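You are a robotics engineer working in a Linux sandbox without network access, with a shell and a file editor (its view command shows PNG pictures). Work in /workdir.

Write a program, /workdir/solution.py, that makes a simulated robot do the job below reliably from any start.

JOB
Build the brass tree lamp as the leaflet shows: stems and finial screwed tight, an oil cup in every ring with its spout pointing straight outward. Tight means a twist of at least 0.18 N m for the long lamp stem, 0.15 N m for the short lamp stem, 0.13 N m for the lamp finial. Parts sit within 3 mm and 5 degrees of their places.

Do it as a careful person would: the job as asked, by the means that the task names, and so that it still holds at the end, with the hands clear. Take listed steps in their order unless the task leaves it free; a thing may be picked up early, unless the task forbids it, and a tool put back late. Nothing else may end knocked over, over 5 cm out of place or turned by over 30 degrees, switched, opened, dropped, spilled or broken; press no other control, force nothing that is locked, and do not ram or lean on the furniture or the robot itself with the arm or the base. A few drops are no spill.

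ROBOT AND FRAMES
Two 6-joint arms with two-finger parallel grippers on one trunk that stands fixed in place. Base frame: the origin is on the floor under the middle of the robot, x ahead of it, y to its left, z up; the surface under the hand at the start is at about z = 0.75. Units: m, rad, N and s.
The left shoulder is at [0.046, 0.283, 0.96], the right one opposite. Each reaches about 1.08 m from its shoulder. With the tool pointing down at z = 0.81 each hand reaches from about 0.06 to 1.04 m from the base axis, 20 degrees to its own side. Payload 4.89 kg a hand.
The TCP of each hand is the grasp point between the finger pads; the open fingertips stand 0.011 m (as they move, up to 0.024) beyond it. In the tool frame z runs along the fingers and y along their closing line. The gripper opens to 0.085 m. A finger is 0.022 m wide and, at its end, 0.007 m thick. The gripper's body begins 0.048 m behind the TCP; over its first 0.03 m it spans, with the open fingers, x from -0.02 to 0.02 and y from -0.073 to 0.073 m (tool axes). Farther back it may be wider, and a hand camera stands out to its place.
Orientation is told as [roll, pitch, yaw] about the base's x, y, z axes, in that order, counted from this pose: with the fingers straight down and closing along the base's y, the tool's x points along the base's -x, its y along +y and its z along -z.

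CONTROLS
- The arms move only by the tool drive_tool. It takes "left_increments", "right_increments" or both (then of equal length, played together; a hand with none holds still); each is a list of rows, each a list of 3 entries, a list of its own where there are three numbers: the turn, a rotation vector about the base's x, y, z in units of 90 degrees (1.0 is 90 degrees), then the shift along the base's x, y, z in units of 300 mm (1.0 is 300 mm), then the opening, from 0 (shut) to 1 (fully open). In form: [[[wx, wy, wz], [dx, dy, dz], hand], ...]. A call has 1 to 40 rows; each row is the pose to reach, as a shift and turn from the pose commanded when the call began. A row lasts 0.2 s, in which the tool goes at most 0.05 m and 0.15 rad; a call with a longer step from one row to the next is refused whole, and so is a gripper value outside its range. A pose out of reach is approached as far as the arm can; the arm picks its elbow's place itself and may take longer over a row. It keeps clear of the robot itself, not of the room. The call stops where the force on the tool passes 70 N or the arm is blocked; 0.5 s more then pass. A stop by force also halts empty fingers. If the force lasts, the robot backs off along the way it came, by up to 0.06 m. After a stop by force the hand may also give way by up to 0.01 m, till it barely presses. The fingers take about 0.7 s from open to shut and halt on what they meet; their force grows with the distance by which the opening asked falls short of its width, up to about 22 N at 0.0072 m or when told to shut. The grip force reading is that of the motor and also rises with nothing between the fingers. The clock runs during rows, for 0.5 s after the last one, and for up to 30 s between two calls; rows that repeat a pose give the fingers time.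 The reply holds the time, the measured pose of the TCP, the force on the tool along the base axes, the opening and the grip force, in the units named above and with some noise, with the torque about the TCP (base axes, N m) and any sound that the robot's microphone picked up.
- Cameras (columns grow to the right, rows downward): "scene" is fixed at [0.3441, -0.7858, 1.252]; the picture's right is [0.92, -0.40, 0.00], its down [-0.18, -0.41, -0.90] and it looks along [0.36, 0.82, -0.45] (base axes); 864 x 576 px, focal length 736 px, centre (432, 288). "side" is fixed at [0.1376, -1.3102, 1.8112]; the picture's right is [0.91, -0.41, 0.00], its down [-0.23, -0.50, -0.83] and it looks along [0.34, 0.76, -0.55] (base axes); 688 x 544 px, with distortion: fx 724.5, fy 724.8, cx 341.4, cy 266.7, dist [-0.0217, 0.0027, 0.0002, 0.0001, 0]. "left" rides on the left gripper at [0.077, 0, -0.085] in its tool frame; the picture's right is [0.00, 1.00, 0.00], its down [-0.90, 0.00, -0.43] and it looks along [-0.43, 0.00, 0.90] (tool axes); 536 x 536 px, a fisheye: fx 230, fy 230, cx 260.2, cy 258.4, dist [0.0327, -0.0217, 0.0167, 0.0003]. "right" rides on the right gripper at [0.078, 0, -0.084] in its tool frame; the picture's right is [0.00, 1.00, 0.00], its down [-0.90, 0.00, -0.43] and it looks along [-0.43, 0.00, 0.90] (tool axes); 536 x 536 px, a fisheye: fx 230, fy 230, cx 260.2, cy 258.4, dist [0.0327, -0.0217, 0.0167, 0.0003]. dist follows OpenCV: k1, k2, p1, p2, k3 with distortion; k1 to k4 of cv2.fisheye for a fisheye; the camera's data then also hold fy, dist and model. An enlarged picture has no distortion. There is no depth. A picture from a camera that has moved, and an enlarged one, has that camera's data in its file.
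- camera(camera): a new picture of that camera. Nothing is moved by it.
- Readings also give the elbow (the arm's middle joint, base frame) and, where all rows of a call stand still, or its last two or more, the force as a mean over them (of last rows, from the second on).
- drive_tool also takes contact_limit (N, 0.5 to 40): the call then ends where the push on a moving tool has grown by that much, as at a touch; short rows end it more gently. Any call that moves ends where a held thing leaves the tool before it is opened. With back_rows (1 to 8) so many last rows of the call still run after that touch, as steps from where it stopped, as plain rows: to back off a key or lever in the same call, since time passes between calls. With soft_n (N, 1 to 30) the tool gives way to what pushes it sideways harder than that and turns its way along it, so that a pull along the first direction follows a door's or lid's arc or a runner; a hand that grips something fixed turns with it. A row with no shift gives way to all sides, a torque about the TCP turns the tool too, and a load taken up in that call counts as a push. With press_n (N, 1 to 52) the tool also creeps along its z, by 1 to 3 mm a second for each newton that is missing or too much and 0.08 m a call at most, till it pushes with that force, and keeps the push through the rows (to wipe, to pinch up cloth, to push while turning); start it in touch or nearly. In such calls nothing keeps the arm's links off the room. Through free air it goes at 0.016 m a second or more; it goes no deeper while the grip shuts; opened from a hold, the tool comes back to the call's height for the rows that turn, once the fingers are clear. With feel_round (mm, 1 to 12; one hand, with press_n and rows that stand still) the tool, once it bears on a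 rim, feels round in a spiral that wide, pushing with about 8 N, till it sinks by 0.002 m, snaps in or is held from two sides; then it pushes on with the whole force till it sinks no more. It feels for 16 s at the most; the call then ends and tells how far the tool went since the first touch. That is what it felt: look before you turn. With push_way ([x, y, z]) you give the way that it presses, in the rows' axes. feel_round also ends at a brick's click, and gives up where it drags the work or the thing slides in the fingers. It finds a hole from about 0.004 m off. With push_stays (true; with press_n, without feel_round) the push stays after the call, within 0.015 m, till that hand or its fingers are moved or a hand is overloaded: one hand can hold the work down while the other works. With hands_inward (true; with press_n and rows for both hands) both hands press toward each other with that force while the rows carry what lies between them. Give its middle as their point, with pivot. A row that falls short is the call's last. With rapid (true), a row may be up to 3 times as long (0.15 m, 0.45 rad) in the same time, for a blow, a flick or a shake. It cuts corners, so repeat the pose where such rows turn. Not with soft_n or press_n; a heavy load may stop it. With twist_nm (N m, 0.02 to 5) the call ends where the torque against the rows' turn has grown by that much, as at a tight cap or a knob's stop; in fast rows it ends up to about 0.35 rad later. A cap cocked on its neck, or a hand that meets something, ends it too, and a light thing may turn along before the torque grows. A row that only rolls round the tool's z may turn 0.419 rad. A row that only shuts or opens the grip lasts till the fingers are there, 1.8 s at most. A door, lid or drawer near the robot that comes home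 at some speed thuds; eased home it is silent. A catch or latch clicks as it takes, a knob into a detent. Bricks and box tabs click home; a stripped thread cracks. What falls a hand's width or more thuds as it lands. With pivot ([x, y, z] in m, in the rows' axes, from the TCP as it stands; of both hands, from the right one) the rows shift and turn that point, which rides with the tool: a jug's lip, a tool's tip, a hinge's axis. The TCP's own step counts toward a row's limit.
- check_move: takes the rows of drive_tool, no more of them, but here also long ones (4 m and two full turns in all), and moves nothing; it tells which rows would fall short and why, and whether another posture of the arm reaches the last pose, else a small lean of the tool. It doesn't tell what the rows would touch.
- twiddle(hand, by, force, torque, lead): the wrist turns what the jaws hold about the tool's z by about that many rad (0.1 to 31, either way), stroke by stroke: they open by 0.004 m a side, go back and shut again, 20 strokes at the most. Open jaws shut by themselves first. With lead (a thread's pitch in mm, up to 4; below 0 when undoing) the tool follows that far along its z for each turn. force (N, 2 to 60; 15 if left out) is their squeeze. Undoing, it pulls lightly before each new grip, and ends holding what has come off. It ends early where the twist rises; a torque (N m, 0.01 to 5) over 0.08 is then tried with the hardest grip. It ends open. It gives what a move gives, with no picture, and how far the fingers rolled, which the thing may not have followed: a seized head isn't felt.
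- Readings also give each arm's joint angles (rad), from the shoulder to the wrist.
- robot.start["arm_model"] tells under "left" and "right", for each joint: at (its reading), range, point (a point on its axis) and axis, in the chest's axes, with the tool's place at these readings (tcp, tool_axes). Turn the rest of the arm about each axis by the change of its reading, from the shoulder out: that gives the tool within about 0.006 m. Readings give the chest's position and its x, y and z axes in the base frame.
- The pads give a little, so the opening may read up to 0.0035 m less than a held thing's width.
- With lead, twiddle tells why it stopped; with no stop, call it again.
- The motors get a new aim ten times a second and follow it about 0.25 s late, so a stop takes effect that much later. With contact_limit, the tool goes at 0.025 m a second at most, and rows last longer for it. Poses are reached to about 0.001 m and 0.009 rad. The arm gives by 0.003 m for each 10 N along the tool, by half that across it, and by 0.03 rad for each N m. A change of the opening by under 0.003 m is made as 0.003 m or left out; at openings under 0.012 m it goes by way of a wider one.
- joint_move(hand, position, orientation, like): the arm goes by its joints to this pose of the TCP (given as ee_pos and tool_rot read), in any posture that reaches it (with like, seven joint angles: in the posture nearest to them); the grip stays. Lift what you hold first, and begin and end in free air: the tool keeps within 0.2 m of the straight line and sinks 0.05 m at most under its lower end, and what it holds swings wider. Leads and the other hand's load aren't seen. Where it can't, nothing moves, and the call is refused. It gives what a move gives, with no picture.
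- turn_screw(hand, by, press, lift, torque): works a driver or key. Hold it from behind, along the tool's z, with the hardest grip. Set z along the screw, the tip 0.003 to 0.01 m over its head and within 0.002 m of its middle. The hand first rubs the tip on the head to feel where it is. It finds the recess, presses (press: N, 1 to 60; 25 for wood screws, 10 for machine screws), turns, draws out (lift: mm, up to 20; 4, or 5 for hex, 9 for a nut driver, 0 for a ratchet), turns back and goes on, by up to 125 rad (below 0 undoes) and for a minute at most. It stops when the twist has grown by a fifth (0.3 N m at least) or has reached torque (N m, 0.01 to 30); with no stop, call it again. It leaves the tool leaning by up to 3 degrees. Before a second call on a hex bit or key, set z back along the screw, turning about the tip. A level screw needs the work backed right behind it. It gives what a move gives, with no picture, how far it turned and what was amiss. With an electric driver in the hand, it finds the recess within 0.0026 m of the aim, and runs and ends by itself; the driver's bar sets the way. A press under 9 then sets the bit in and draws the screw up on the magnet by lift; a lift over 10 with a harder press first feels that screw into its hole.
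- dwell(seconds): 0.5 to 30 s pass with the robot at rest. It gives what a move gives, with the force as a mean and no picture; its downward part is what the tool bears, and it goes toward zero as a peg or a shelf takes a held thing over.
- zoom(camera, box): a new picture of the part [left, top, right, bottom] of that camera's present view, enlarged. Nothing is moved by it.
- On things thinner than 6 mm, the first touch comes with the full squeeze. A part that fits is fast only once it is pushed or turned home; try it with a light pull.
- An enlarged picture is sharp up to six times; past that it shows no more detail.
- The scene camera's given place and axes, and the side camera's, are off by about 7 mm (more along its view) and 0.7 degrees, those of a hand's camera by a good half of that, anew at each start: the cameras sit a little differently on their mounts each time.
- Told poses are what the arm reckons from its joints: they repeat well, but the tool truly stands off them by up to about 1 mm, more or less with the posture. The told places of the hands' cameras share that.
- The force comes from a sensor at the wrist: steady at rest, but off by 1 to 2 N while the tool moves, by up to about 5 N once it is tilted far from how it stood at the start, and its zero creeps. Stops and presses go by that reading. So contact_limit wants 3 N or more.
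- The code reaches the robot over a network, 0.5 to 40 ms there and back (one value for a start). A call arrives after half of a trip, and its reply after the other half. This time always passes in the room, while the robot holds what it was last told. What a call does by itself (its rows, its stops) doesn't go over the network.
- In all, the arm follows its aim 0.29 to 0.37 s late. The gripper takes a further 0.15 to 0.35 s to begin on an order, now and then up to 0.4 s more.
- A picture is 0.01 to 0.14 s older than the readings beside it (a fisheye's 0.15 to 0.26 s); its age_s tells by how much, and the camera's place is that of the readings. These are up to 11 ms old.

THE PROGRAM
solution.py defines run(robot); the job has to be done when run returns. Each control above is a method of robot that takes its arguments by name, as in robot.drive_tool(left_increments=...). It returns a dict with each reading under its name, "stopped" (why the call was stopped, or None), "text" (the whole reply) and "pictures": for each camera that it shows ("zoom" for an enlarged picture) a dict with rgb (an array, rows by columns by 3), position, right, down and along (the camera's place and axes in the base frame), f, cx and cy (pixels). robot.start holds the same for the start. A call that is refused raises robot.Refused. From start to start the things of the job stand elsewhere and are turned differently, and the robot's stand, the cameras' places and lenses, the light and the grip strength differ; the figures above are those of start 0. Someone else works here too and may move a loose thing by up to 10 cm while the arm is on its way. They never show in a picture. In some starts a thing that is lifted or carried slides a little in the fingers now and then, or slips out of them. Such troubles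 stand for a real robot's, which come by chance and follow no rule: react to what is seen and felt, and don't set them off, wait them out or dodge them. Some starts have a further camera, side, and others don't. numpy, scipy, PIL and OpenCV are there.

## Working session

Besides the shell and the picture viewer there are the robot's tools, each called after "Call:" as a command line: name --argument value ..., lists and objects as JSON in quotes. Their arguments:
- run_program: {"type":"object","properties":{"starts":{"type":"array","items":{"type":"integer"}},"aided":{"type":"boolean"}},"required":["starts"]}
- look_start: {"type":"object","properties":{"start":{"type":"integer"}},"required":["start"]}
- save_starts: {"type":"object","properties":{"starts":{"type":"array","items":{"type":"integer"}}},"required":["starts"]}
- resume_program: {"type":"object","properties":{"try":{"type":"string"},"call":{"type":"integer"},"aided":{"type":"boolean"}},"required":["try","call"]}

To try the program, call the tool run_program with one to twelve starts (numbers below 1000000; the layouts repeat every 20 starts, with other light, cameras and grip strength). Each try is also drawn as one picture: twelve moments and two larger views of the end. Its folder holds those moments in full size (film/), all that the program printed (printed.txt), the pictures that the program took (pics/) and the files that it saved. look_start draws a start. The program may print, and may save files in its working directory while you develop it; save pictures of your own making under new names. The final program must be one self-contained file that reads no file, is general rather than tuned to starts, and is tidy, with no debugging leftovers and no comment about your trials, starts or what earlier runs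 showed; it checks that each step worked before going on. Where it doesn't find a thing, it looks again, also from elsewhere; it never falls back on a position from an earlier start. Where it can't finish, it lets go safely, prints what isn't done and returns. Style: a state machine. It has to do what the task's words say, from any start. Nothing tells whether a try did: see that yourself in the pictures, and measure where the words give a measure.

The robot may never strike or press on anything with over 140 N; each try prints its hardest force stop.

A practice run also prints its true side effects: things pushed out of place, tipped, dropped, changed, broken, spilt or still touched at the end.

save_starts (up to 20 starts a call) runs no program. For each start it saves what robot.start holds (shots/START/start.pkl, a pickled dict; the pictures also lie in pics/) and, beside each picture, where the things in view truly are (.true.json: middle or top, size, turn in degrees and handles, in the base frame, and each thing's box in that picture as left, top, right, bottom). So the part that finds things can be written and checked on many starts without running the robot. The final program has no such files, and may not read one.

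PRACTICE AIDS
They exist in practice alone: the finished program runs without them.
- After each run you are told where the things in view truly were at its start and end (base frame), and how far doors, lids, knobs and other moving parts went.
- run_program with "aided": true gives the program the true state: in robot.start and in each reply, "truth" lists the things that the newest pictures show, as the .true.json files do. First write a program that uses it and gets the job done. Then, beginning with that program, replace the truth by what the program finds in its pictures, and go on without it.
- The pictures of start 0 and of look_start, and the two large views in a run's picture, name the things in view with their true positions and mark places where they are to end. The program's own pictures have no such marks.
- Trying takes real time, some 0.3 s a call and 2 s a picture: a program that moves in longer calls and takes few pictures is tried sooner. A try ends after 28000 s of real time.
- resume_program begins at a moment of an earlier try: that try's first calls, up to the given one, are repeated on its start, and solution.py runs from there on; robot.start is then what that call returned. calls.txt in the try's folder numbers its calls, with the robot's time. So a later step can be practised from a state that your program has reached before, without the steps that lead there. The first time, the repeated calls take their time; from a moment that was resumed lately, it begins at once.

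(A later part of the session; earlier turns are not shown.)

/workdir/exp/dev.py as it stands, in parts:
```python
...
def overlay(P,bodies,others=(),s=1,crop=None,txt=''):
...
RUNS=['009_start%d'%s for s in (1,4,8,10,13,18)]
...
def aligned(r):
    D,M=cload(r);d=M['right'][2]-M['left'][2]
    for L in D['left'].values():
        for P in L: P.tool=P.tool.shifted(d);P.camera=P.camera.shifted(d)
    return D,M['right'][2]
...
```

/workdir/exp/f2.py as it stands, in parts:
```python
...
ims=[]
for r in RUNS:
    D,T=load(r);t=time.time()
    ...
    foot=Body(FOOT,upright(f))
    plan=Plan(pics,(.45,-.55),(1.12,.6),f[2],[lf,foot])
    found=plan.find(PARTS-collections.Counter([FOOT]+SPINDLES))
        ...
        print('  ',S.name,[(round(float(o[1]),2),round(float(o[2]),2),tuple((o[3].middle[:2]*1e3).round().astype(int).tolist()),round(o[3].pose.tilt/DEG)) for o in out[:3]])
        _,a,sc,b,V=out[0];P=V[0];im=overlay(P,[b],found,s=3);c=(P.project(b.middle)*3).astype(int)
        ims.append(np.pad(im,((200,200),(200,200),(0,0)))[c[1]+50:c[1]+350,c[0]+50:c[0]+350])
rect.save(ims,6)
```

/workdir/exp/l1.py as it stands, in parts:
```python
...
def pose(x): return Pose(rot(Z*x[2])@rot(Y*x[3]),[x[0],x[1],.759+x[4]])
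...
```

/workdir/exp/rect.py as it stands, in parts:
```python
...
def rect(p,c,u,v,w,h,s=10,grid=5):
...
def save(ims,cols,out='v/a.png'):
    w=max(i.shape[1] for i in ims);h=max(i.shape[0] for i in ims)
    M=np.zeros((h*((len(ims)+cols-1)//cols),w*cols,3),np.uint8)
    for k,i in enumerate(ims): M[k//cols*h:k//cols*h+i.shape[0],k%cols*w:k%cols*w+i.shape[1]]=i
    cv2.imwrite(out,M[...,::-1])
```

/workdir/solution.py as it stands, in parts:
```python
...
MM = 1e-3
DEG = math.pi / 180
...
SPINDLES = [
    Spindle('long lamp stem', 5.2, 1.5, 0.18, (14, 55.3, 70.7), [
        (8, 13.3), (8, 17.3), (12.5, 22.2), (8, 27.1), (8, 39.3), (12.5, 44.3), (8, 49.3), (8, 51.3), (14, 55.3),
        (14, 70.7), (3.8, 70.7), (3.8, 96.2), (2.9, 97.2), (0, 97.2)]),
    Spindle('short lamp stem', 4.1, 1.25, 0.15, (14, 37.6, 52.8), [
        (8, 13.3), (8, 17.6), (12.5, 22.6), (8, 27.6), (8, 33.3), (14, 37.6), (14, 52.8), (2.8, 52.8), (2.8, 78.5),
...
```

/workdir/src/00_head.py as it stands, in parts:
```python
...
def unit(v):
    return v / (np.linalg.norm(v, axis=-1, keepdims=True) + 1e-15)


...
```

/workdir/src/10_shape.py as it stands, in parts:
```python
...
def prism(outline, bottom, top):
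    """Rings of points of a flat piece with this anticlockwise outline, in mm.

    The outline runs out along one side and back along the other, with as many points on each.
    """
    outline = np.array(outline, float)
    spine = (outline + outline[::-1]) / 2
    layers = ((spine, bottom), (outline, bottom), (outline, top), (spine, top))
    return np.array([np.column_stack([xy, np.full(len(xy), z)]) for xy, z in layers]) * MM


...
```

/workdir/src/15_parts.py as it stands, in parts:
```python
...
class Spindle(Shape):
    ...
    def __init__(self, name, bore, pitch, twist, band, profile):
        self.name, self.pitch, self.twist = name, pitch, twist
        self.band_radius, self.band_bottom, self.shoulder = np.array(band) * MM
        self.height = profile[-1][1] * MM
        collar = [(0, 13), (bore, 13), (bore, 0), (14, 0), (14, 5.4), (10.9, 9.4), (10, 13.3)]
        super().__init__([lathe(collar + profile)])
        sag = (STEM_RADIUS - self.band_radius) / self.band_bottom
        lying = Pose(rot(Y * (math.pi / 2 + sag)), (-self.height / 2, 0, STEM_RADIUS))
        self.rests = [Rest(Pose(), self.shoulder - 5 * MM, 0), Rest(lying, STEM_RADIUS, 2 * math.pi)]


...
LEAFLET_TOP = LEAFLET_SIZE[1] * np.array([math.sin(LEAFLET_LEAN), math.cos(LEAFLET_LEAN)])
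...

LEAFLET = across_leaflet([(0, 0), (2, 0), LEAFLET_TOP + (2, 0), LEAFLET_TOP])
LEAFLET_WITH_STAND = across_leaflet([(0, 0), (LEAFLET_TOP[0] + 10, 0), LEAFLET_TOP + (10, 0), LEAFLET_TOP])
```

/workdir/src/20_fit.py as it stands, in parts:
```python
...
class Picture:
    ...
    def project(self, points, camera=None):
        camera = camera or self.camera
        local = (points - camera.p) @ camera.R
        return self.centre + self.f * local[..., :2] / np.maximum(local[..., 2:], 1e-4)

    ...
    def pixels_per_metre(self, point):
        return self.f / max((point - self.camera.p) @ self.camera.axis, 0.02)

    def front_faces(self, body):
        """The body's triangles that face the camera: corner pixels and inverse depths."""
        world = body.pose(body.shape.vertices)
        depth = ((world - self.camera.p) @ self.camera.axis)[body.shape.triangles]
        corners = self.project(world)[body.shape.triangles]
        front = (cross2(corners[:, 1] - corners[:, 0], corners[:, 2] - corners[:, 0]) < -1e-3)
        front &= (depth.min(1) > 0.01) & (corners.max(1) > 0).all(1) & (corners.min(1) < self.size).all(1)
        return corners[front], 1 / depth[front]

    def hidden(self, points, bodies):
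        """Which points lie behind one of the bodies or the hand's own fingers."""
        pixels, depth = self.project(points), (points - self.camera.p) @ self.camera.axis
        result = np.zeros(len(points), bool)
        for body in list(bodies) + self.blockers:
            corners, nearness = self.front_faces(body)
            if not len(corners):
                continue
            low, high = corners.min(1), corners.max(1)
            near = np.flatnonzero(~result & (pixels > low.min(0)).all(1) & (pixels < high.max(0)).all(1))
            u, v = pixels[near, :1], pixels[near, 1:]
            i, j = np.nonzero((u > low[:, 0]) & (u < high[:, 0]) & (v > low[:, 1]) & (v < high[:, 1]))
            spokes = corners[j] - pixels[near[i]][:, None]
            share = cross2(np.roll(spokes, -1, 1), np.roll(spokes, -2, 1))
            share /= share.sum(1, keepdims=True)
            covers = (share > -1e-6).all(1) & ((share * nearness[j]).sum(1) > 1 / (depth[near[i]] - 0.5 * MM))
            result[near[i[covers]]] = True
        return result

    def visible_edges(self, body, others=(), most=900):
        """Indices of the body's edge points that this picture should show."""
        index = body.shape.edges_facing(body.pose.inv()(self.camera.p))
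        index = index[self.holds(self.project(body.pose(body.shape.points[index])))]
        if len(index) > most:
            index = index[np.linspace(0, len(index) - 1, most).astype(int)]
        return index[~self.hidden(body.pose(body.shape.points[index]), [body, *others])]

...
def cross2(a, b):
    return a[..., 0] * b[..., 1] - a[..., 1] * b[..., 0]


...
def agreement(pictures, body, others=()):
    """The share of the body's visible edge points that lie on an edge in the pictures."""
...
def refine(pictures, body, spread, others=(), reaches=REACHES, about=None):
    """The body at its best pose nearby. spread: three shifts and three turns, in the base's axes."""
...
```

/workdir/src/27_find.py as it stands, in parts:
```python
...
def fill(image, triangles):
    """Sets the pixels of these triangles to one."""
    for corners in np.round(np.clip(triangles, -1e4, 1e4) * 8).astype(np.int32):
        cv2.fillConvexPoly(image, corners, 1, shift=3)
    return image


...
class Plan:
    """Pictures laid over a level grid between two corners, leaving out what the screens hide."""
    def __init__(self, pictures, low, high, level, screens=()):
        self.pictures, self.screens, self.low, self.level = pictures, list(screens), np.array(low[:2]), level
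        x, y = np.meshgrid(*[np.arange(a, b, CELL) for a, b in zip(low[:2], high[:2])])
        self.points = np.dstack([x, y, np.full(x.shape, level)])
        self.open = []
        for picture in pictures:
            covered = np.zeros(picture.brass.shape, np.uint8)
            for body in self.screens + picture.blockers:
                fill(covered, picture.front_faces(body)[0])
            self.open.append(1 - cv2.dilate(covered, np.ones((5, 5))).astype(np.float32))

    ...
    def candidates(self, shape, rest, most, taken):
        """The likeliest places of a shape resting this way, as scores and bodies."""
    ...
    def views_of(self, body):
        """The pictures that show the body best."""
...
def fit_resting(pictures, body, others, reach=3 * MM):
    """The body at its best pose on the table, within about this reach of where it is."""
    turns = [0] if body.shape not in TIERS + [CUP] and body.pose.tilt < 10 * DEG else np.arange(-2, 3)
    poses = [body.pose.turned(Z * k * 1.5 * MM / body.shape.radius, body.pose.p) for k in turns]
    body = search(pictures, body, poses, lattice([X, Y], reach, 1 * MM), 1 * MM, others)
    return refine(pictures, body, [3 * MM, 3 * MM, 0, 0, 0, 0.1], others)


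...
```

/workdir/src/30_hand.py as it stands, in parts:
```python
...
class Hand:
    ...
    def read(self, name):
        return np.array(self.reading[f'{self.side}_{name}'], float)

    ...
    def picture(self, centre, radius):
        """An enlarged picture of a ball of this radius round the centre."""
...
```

View /workdir/v/a.png

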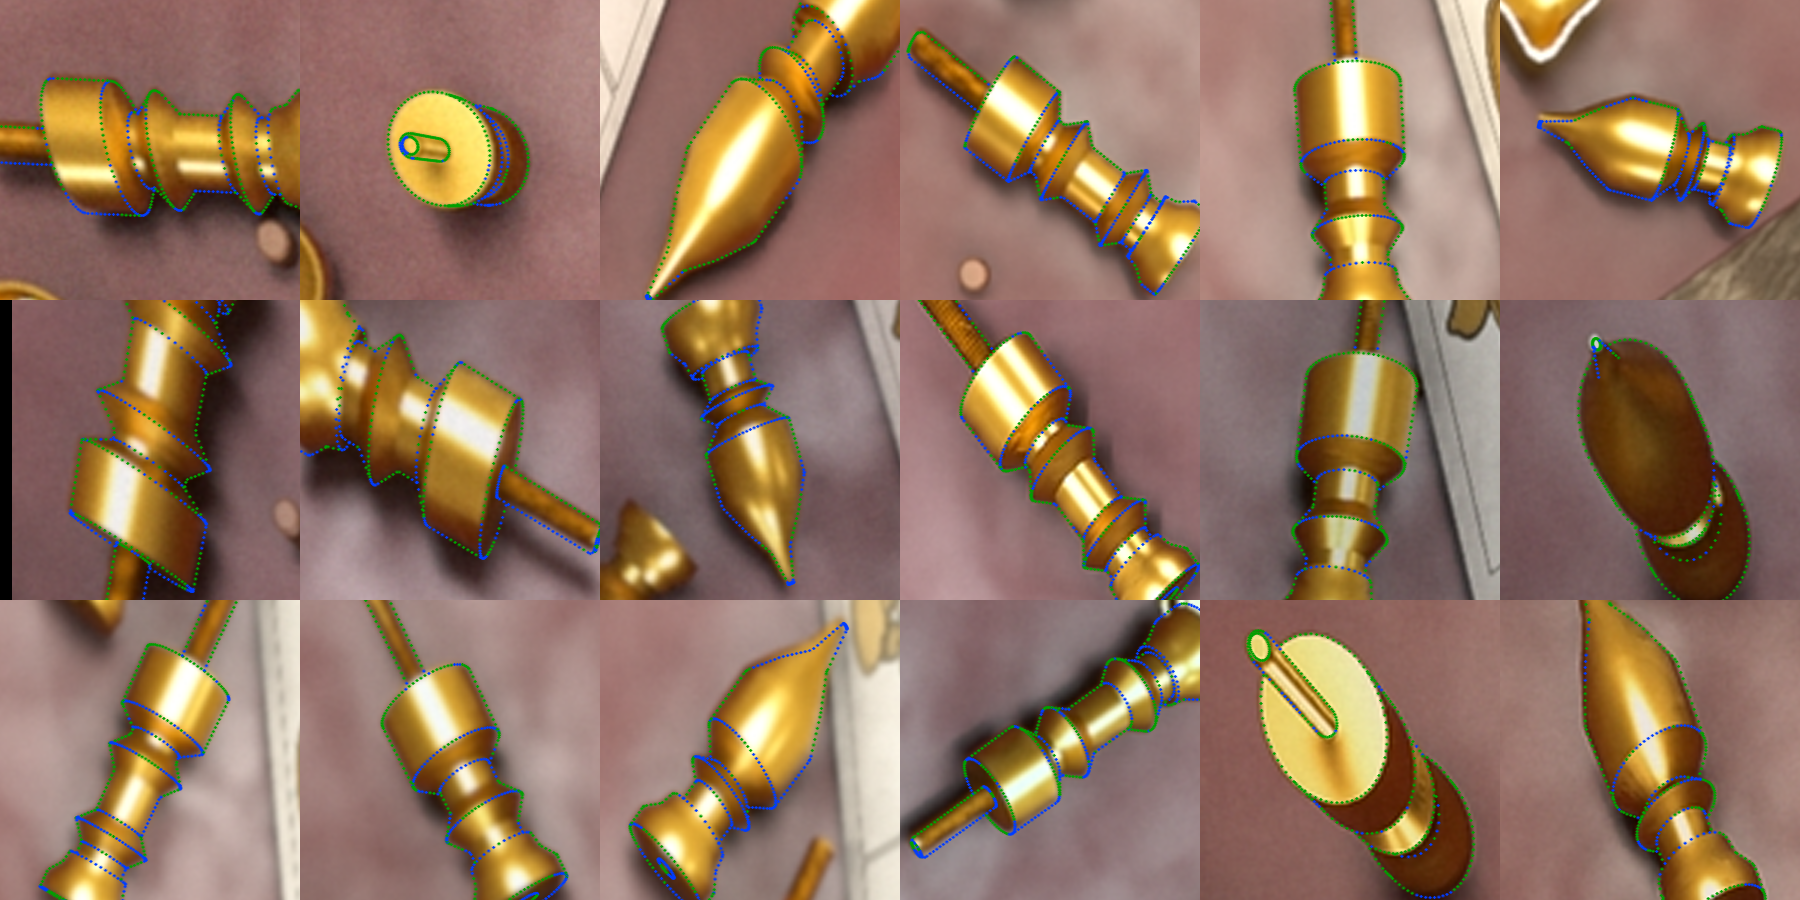

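```bash
cd /workdir && sed -i 's/super().__init__(\[lathe(collar + profile)\])/super().__init__([lathe(collar + profile)], crease=62 * DEG)/' src/15_parts.py && python3 exp/f2.py && sed -i 's/    plan=Plan(pics,(.45,-.55),(1.12,.6),f\[2\],\[lf,foot\])/&\n    L=[overlay(P,[Body(LEAFLET,lf.pose)]) for P in (D["right"]["wide"][0],D["right"]["survey"][4])]/' exp/f1.py && echo "rect.save(L,2,'v/b.png')" >> exp/f1.py && python3 -m cProfile -s cumtime exp/f1.py | head -45
```

```text
009_start1 [0.902 0.045 0.759] 0.001 16
   long lamp stem [(0.48, 0.77, (780, -72), 90), (0.24, 0.62, (804, -83), 90), (0.36, 0.44, (799, -176), 0)]
   short lamp stem [(0.77, 0.63, (799, -175), 0), (0.34, 0.65, (772, -69), 90), (0.27, 0.7, (864, 45), 90)]
   lamp finial [(0.59, 0.8, (865, 40), 92), (0.37, 0.48, (799, -176), 0), (0.21, 0.64, (771, -69), 92)]
009_start4 [ 0.954 -0.057  0.759] -0.006 16
   long lamp stem [(0.52, 0.75, (888, -179), 90), (0.27, 0.63, (904, -205), 90), (0.26, 0.58, (915, -108), 90)]
   short lamp stem [(0.58, 0.71, (917, -100), 90), (0.33, 0.7, (882, -173), 90), (0.21, 0.67, (939, -443), 90)]
   lamp finial [(0.35, 0.72, (916, -103), 92), (0.33, 0.72, (943, -444), 92), (0.28, 0.66, (882, -172), 92)]
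009_start8 [ 0.953 -0.002  0.759] -0.011 16
   long lamp stem [(0.4, 0.75, (833, -198), 90), (0.23, 0.6, (958, -260), 90), (0.22, 0.55, (857, -187), 90)]
   short lamp stem [(0.45, 0.72, (962, -268), 90), (0.25, 0.7, (906, -172), 90), (0.3, 0.65, (825, -202), 90)]
   lamp finial [(0.34, 0.8, (908, -168), 92), (0.29, 0.73, (962, -265), 92), (0.21, 0.65, (824, -202), 92)]
009_start10 [1.004 0.038 0.761] -0.002 16
   long lamp stem [(0.48, 0.81, (900, -29), 90), (0.22, 0.65, (879, -13), 90), (0.26, 0.58, (973, -129), 90)]
   short lamp stem [(0.52, 0.72, (977, -120), 90), (0.33, 0.71, (909, -35), 90), (0.32, 0.62, (901, -251), 0)]
   lamp finial [(0.74, 0.65, (901, -251), 0), (0.31, 0.7, (976, -124), 92), (0.21, 0.65, (910, -36), 92)]
009_start13 [0.9   0.045 0.759] 0.003 16
   long lamp stem [(0.62, 0.75, (862, 11), 90), (0.27, 0.63, (846, -10), 90), (0.23, 0.56, (877, -317), 90)]
   short lamp stem [(0.48, 0.7, (879, -308), 90), (0.41, 0.65, (867, 18), 90), (0.28, 0.69, (877, 78), 90)]
   lamp finial [(0.5, 0.79, (874, 74), 92), (0.34, 0.69, (879, -312), 92), (0.2, 0.64, (868, 19), 92)]
009_start18 [ 0.952 -0.002  0.759] 0.002 16
   long lamp stem [(0.45, 0.72, (712, 153), 90), (0.49, 0.54, (851, -225), 0), (0.25, 0.62, (711, 184), 90)]
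   short lamp stem [(0.86, 0.67, (851, -225), 0), (0.33, 0.66, (710, 144), 90), (0.3, 0.68, (942, -250), 90)]
   lamp finial [(0.49, 0.79, (940, -253), 92), (0.44, 0.54, (851, -225), 0), (0.24, 0.65, (711, 143), 92)]
009_start1 leaf [0.908 0.046 0.75 ] -0.004 mat [ 0.544 -0.394] [1.11  0.504] [(0.86, array([0.67 , 0.052, 0.75 ]))] 2.0 0.1
    [ 0.233 -0.004  0.   ] 0.001 19 22.9s [('large ', 0.71, 0), ('medium', 0.71, 0), ('small ', 0.69, 0), ('short ', 0.77, 0), ('lamp f', 0.59, 92), ('long l', 0.48, 90)] [0.8  0.76 0.74 0.72 0.69 0.69 0.69 0.7  0.68 0.65 0.62 0.62 0.58] [ -91.  -91.  -90.  -90.  -91.  -91.  -90. -136.  -90.  -90.  -90.  -90.  -91.]
009_start4 leaf [ 0.955 -0.058  0.75 ] -0.004 mat [ 0.59  -0.488] [1.148 0.404] [(0.74, array([ 0.774, -0.068,  0.75 ]))] 2.2 0.1
    [0.185 0.014 0.   ] -0.006 18 23.3s [('large ', 0.7, 0), ('small ', 0.72, 0), ('medium', 0.68, 0), ('short ', 0.58, 90), ('long l', 0.52, 90)] [0.75 0.73 0.71 0.67 0.7  0.67 0.66 0.66 0.67 0.68 0.67 0.65 0.6 ] [ -90.  -90.  -91.  -88. -124.  -88.  -90.  -91.  -88.  -94.  -89.  -91.  -90.]
009_start8 leaf [ 0.955 -0.002  0.75 ] -0.002 mat [ 0.584 -0.39 ] [1.148 0.456] [(0.91, array([0.722, 0.002, 0.75 ]))] 2.2 0.1
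    [ 0.232 -0.002  0.   ] -0.011 17 24.2s [('large ', 0.72, 0), ('medium', 0.74, 0), ('small ', 0.72, 0), ('short ', 0.45, 90)] [0.73 0.68 0.71 0.68 0.62 0.67 0.63 0.6  0.61 0.59 0.57 0.57 0.55] [-91. -91. -89. -90. 180. -94. -90. -91. -91. -91. -91. -88. -91.]
009_start10 leaf [1.009 0.038 0.75 ] -0.003 mat [ 0.636 -0.408] [1.148 0.518] [(0.67, array([0.768, 0.046, 0.75 ])), (0.33, array([0.944, 0.41 , 0.75 ]))] 2.2 0.1
    [ 0.234 -0.012  0.   ] -0.002 19 23.3s [('large ', 0.73, 0), ('medium', 0.76, 0), ('small ', 0.73, 0), ('lamp f', 0.74, 0), ('long l', 0.48, 90), ('short ', 0.52, 90)] [0.83 0.81 0.78 0.76 0.77 0.76 0.76 0.71 0.7  0.72 0.68 0.64 0.6 ] [-91. -91. -92. -90. -90. -90. -90. -80. -91. -90. -91. -90. -91.]
009_start13 leaf [0.908 0.046 0.75 ] -0.001 mat [ 0.546 -0.392] [1.108 0.5  ] [(0.71, array([0.724, 0.038, 0.75 ]))] 2.4 0.1
    [0.18  0.011 0.   ] 0.003 19 23.9s [('large ', 0.72, 0), ('medium', 0.73, 0), ('small ', 0.7, 0), ('long l', 0.62, 90), ('lamp f', 0.5, 92), ('short ', 0.48, 90)] [0.72 0.68 0.69 0.66 0.66 0.64 0.63 0.62 0.59 0.57 0.59 0.58 0.56] [-90. -90. -90. -90. -51. -90. -91. -81. -95. -90. -92. -90. -89.]
009_start18 leaf [ 0.963 -0.002  0.75 ] -0.003 mat [ 0.588 -0.462] [1.148 0.454] [(0.87, array([ 0.714, -0.016,  0.75 ]))] 2.2 0.1
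    [0.241 0.017 0.   ] 0.002 19 23.3s [('medium', 0.71, 0), ('large ', 0.68, 0), ('small ', 0.69, 0), ('short ', 0.86, 0), ('lamp f', 0.49, 92), ('long l', 0.45, 90)] [0.81 0.86 0.81 0.82 0.82 0.78 0.78 0.78 0.77 0.76 0.77 0.74 0.7 ] [-91. -90. -49. -90. -89. -90. -90. -90. -89. -90. -91. -90. -90.]
         11754163 function calls (11737649 primitive calls) in 164.945 seconds

   Ordered by: cumulative time

   ncalls  tottime  percall  cumtime  percall filename:lineno(function)
    518/1    0.006    0.000  164.946  164.946 {built-in method builtins.exec}
        1    0.011    0.011  164.945  164.945 f1.py:1(<module>)
        6    0.015    0.002  140.357   23.393 27_find.py:83(find)
      378    0.016    0.000  104.728    0.277 27_find.py:105(fit_resting)
    12762    0.478    0.000   97.092    0.008 20_fit.py:61(visible_edges)
    12762   14.024    0.001   93.444    0.007 20_fit.py:42(hidden)
      390    0.006    0.000   60.422    0.155 20_fit.py:204(refine)
      390    0.739    0.002   60.400    0.155 20_fit.py:148(adjust)
   125178   12.938    0.000   58.205    0.000 20_fit.py:33(front_faces)
  1291250   58.178    0.000   58.178    0.000 {method 'reduce' of 'numpy.ufunc' objects}
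      378    0.016    0.000   44.652    0.118 20_fit.py:141(search)
     1602    1.430    0.001   44.622    0.028 20_fit.py:122(slide)
      475    0.047    0.000   25.813    0.054 27_find.py:63(candidates)
   377945    0.187    0.000   25.033    0.000 {method 'min' of 'numpy.ndarray' objects}
   377945    0.101    0.000   24.846    0.000 _methods.py:45(_amin)
   253444    0.126    0.000   19.087    0.000 {method 'max' of 'numpy.ndarray' objects}
   253452    0.067    0.000   18.961    0.000 _methods.py:41(_amax)
   215724   17.886    0.000   17.886    0.000 20_fit.py:22(project)
     1710   16.006    0.009   16.006    0.009 {filter2D}
        6    1.725    0.287   13.183    2.197 27_find.py:122(find_leaflet)
      489    0.052    0.000   10.980    0.022 20_fit.py:189(agreement)
      114    1.864    0.016   10.585    0.093 27_find.py:49(layer)
   453744    0.238    0.000   10.130    0.000 {method 'all' of 'numpy.ndarray' objects}
   453744    0.134    0.000    9.892    0.000 _methods.py:66(_all)
     4599    0.736    0.000    7.105    0.002 20_fit.py:93(nearness)
   174967    0.135    0.000    6.926    0.000 fromnumeric.py:51(_wrapfunc)
       12    0.028    0.002    6.454    0.538 <string>:31(load)
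   140078    0.070    0.000    6.197    0.000 fromnumeric.py:2018(nonzero)
```

View /workdir/v/b.png

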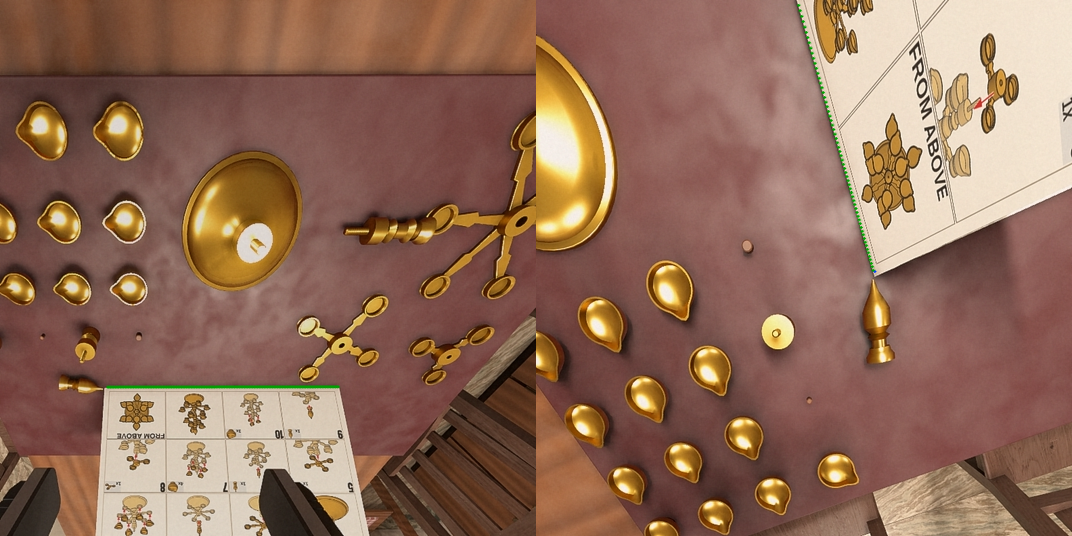

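```bash
cd /workdir && python3 - <<'E'
s=open('src/10_shape.py').read()
s=s.replace("    spine = (outline + outline[::-1]) / 2\n","    spine = 0.49 * (outline + outline[::-1]) + 0.02 * outline.mean(0)\n")
open('src/10_shape.py','w').write(s)
s=open('src/15_parts.py').read()
s=s.replace("[(0, 0), (2, 0), LEAFLET_TOP + (2, 0), LEAFLET_TOP]","[(2, 0), LEAFLET_TOP + (2, 0), LEAFLET_TOP, (0, 0)]")
open('src/15_parts.py','w').write(s)
s=open('src/20_fit.py').read()
a=s.index("    def front_faces");b=s.index("    def visible_edges")
s=s[:a]+'''    def front_faces(self, body):
        """The body's triangles that face the camera: pixels and inverse depths, corner by corner."""
        world = body.pose(body.shape.vertices)
        depth = ((world - self.camera.p) @ self.camera.axis)[body.shape.triangles.T]
        corners = self.project(world)[body.shape.triangles.T]
        front = (cross2(corners[1] - corners[0], corners[2] - corners[0]) < -1e-3) & (depth.min(0) > 0.01)
        return corners[:, front], 1 / depth[:, front]

    def hidden(self, points, bodies):
        """Which points lie behind one of the bodies or the hand's own fingers."""
        pixels, depth = self.project(points), (points - self.camera.p) @ self.camera.axis
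        rays, result = unit(points - self.camera.p), np.zeros(len(points), bool)
        for body in list(bodies) + self.blockers:
            sight = body.middle - self.camera.p
            near = np.flatnonzero(~result & (sight @ sight - (rays @ sight) ** 2 < body.shape.radius ** 2))
            if not len(near):
                continue
            corners, nearness = self.front_faces(body)
            (left, top), (right, bottom) = corners.min(0).T, corners.max(0).T
            u, v = pixels[near, :1], pixels[near, 1:]
            i, j = np.nonzero((u > left) & (u < right) & (v > top) & (v < bottom))
            spokes = corners[:, j] - pixels[near[i]]
            share = cross2(spokes[[1, 2, 0]], spokes[[2, 0, 1]])
            share /= share.sum(0)
            covers = (share.min(0) > -1e-6) & ((share * nearness[:, j]).sum(0) > 1 / (depth[near[i]] - 0.5 * MM))
            result[near[i[covers]]] = True
        return result

'''+s[b:]
open('src/20_fit.py','w').write(s)
s=open('src/27_find.py').read()
s=s.replace("fill(covered, picture.front_faces(body)[0])","fill(covered, picture.front_faces(body)[0].transpose(1, 0, 2))")
s=s.replace("for corners in np.round(np.clip(triangles, -1e4, 1e4) * 8).astype(np.int32):","for corners in np.ascontiguousarray(np.round(np.clip(triangles, -1e4, 1e4) * 8), np.int32):")
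open('src/27_find.py','w').write(s)
s=open('exp/f2.py').read()
s=s.replace("        _,a,sc,b,V=out[0];","""        _,a,sc,b,V=out[0]
        b6=refine(V,b,[.003,.003,.003,.05,.05,.05],found);print('       6dof %.2f'%agreement(V,b6,found),(b6.middle-b.middle)*1e3,round(b6.pose.tilt/DEG,1),[(round(float(agreement([P],b1:=refine([P],b,[.003,.003,0,0,0,.05],found),found)),2),((b1.middle-b.middle)[:2]*1e3).round(1).tolist()) for P in V])
        """).replace("for r in RUNS:","for r in RUNS[1:3]:")
open('exp/f2.py','w').write(s)
E
time python3 exp/f2.py
```

```text
009_start4 [ 0.952 -0.054  0.759] -0.0 16
   long lamp stem [(0.52, 0.75, (888, -179), 90), (0.27, 0.63, (904, -205), 90), (0.26, 0.59, (915, -108), 90)]
       6dof 0.52 [-0.061 -0.154  0.424] 89.8 [(0.46, [-0.4, -0.4]), (0.4, [-0.7, -0.3]), (0.89, [0.1, 0.1])]
   short lamp stem [(0.58, 0.71, (917, -100), 90), (0.33, 0.7, (882, -173), 90), (0.21, 0.67, (939, -443), 90)]
       6dof 0.58 [-0.044 -0.054  0.219] 90.1 [(0.69, [0.2, 0.1]), (0.65, [-0.7, -0.1]), (0.44, [-0.2, -0.5])]
   lamp finial [(0.35, 0.72, (916, -103), 92), (0.33, 0.72, (943, -444), 92), (0.28, 0.66, (882, -172), 92)]
       6dof 0.37 [-0.164  0.274  0.521] 90.8 [(0.34, [-0.4, 0.2]), (0.4, [-0.1, 0.1]), (0.31, [0.1, -0.3])]
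009_start8 [ 0.952 -0.005  0.759] -0.001 16
   long lamp stem [(0.4, 0.75, (833, -198), 90), (0.23, 0.6, (958, -260), 90), (0.22, 0.55, (857, -187), 90)]
       6dof 0.39 [-0.053 -0.031  0.109] 89.5 [(0.51, [0.1, 0.0]), (0.4, [-0.2, 0.0]), (0.31, [0.2, -0.7])]
   short lamp stem [(0.45, 0.72, (962, -268), 90), (0.25, 0.7, (906, -172), 90), (0.3, 0.65, (825, -202), 90)]
       6dof 0.45 [-0.008  0.094 -0.154] 90.5 [(0.52, [0.0, 0.0]), (0.41, [-0.3, -0.1]), (0.47, [1.0, -0.5])]
   lamp finial [(0.34, 0.8, (908, -168), 92), (0.29, 0.73, (962, -265), 92), (0.21, 0.65, (824, -202), 92)]
       6dof 0.34 [-0.035 -0.061  0.091] 90.6 [(0.35, [-0.1, -0.1]), (0.42, [-0.8, -0.3]), (0.32, [0.8, 0.2])]
real	0m34.720s
user	0m33.163s
sys	0m1.485s
```

```bash
cd /workdir && cat > exp/f3.py <<'E'
exec(open('/workdir/exp/dev.py').read())
ims=[]
for r,S,c in (('009_start8',SPINDLES[2],(908,-168)),('009_start4',SPINDLES[2],(943,-444))):
    D,f=aligned(r);c=np.array(c)*MM
    plan=Plan(D['right']['survey'],c-.06,c+.06,f[2])
    sc,b=next(plan.candidates(S,S.rests[1],1,np.zeros(plan.points.shape[:2],bool)))
    V=plan.views_of(b);b=fit_resting(V,b,[])
    for P in V:
        s=int(np.clip(5500/P.pixels_per_metre(b.middle),2,7))
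        b1=refine([P],b,[.003,.003,0,0,0,.05]);im=overlay(P,[b1],s=s);q=(P.project(b.middle)*s).astype(int)
        ims.append(np.pad(im,((300,300),(300,300),(0,0)))[q[1]+50:q[1]+550,q[0]+50:q[0]+550]);print(P.pixels_per_metre(b.middle))
rect.save(ims,3)
E
python3 exp/f3.py
```

```text
1128.3783401983258
873.594730891035
886.2870560341559
1070.0457094458184
852.8474596740507
811.3378885039297
```

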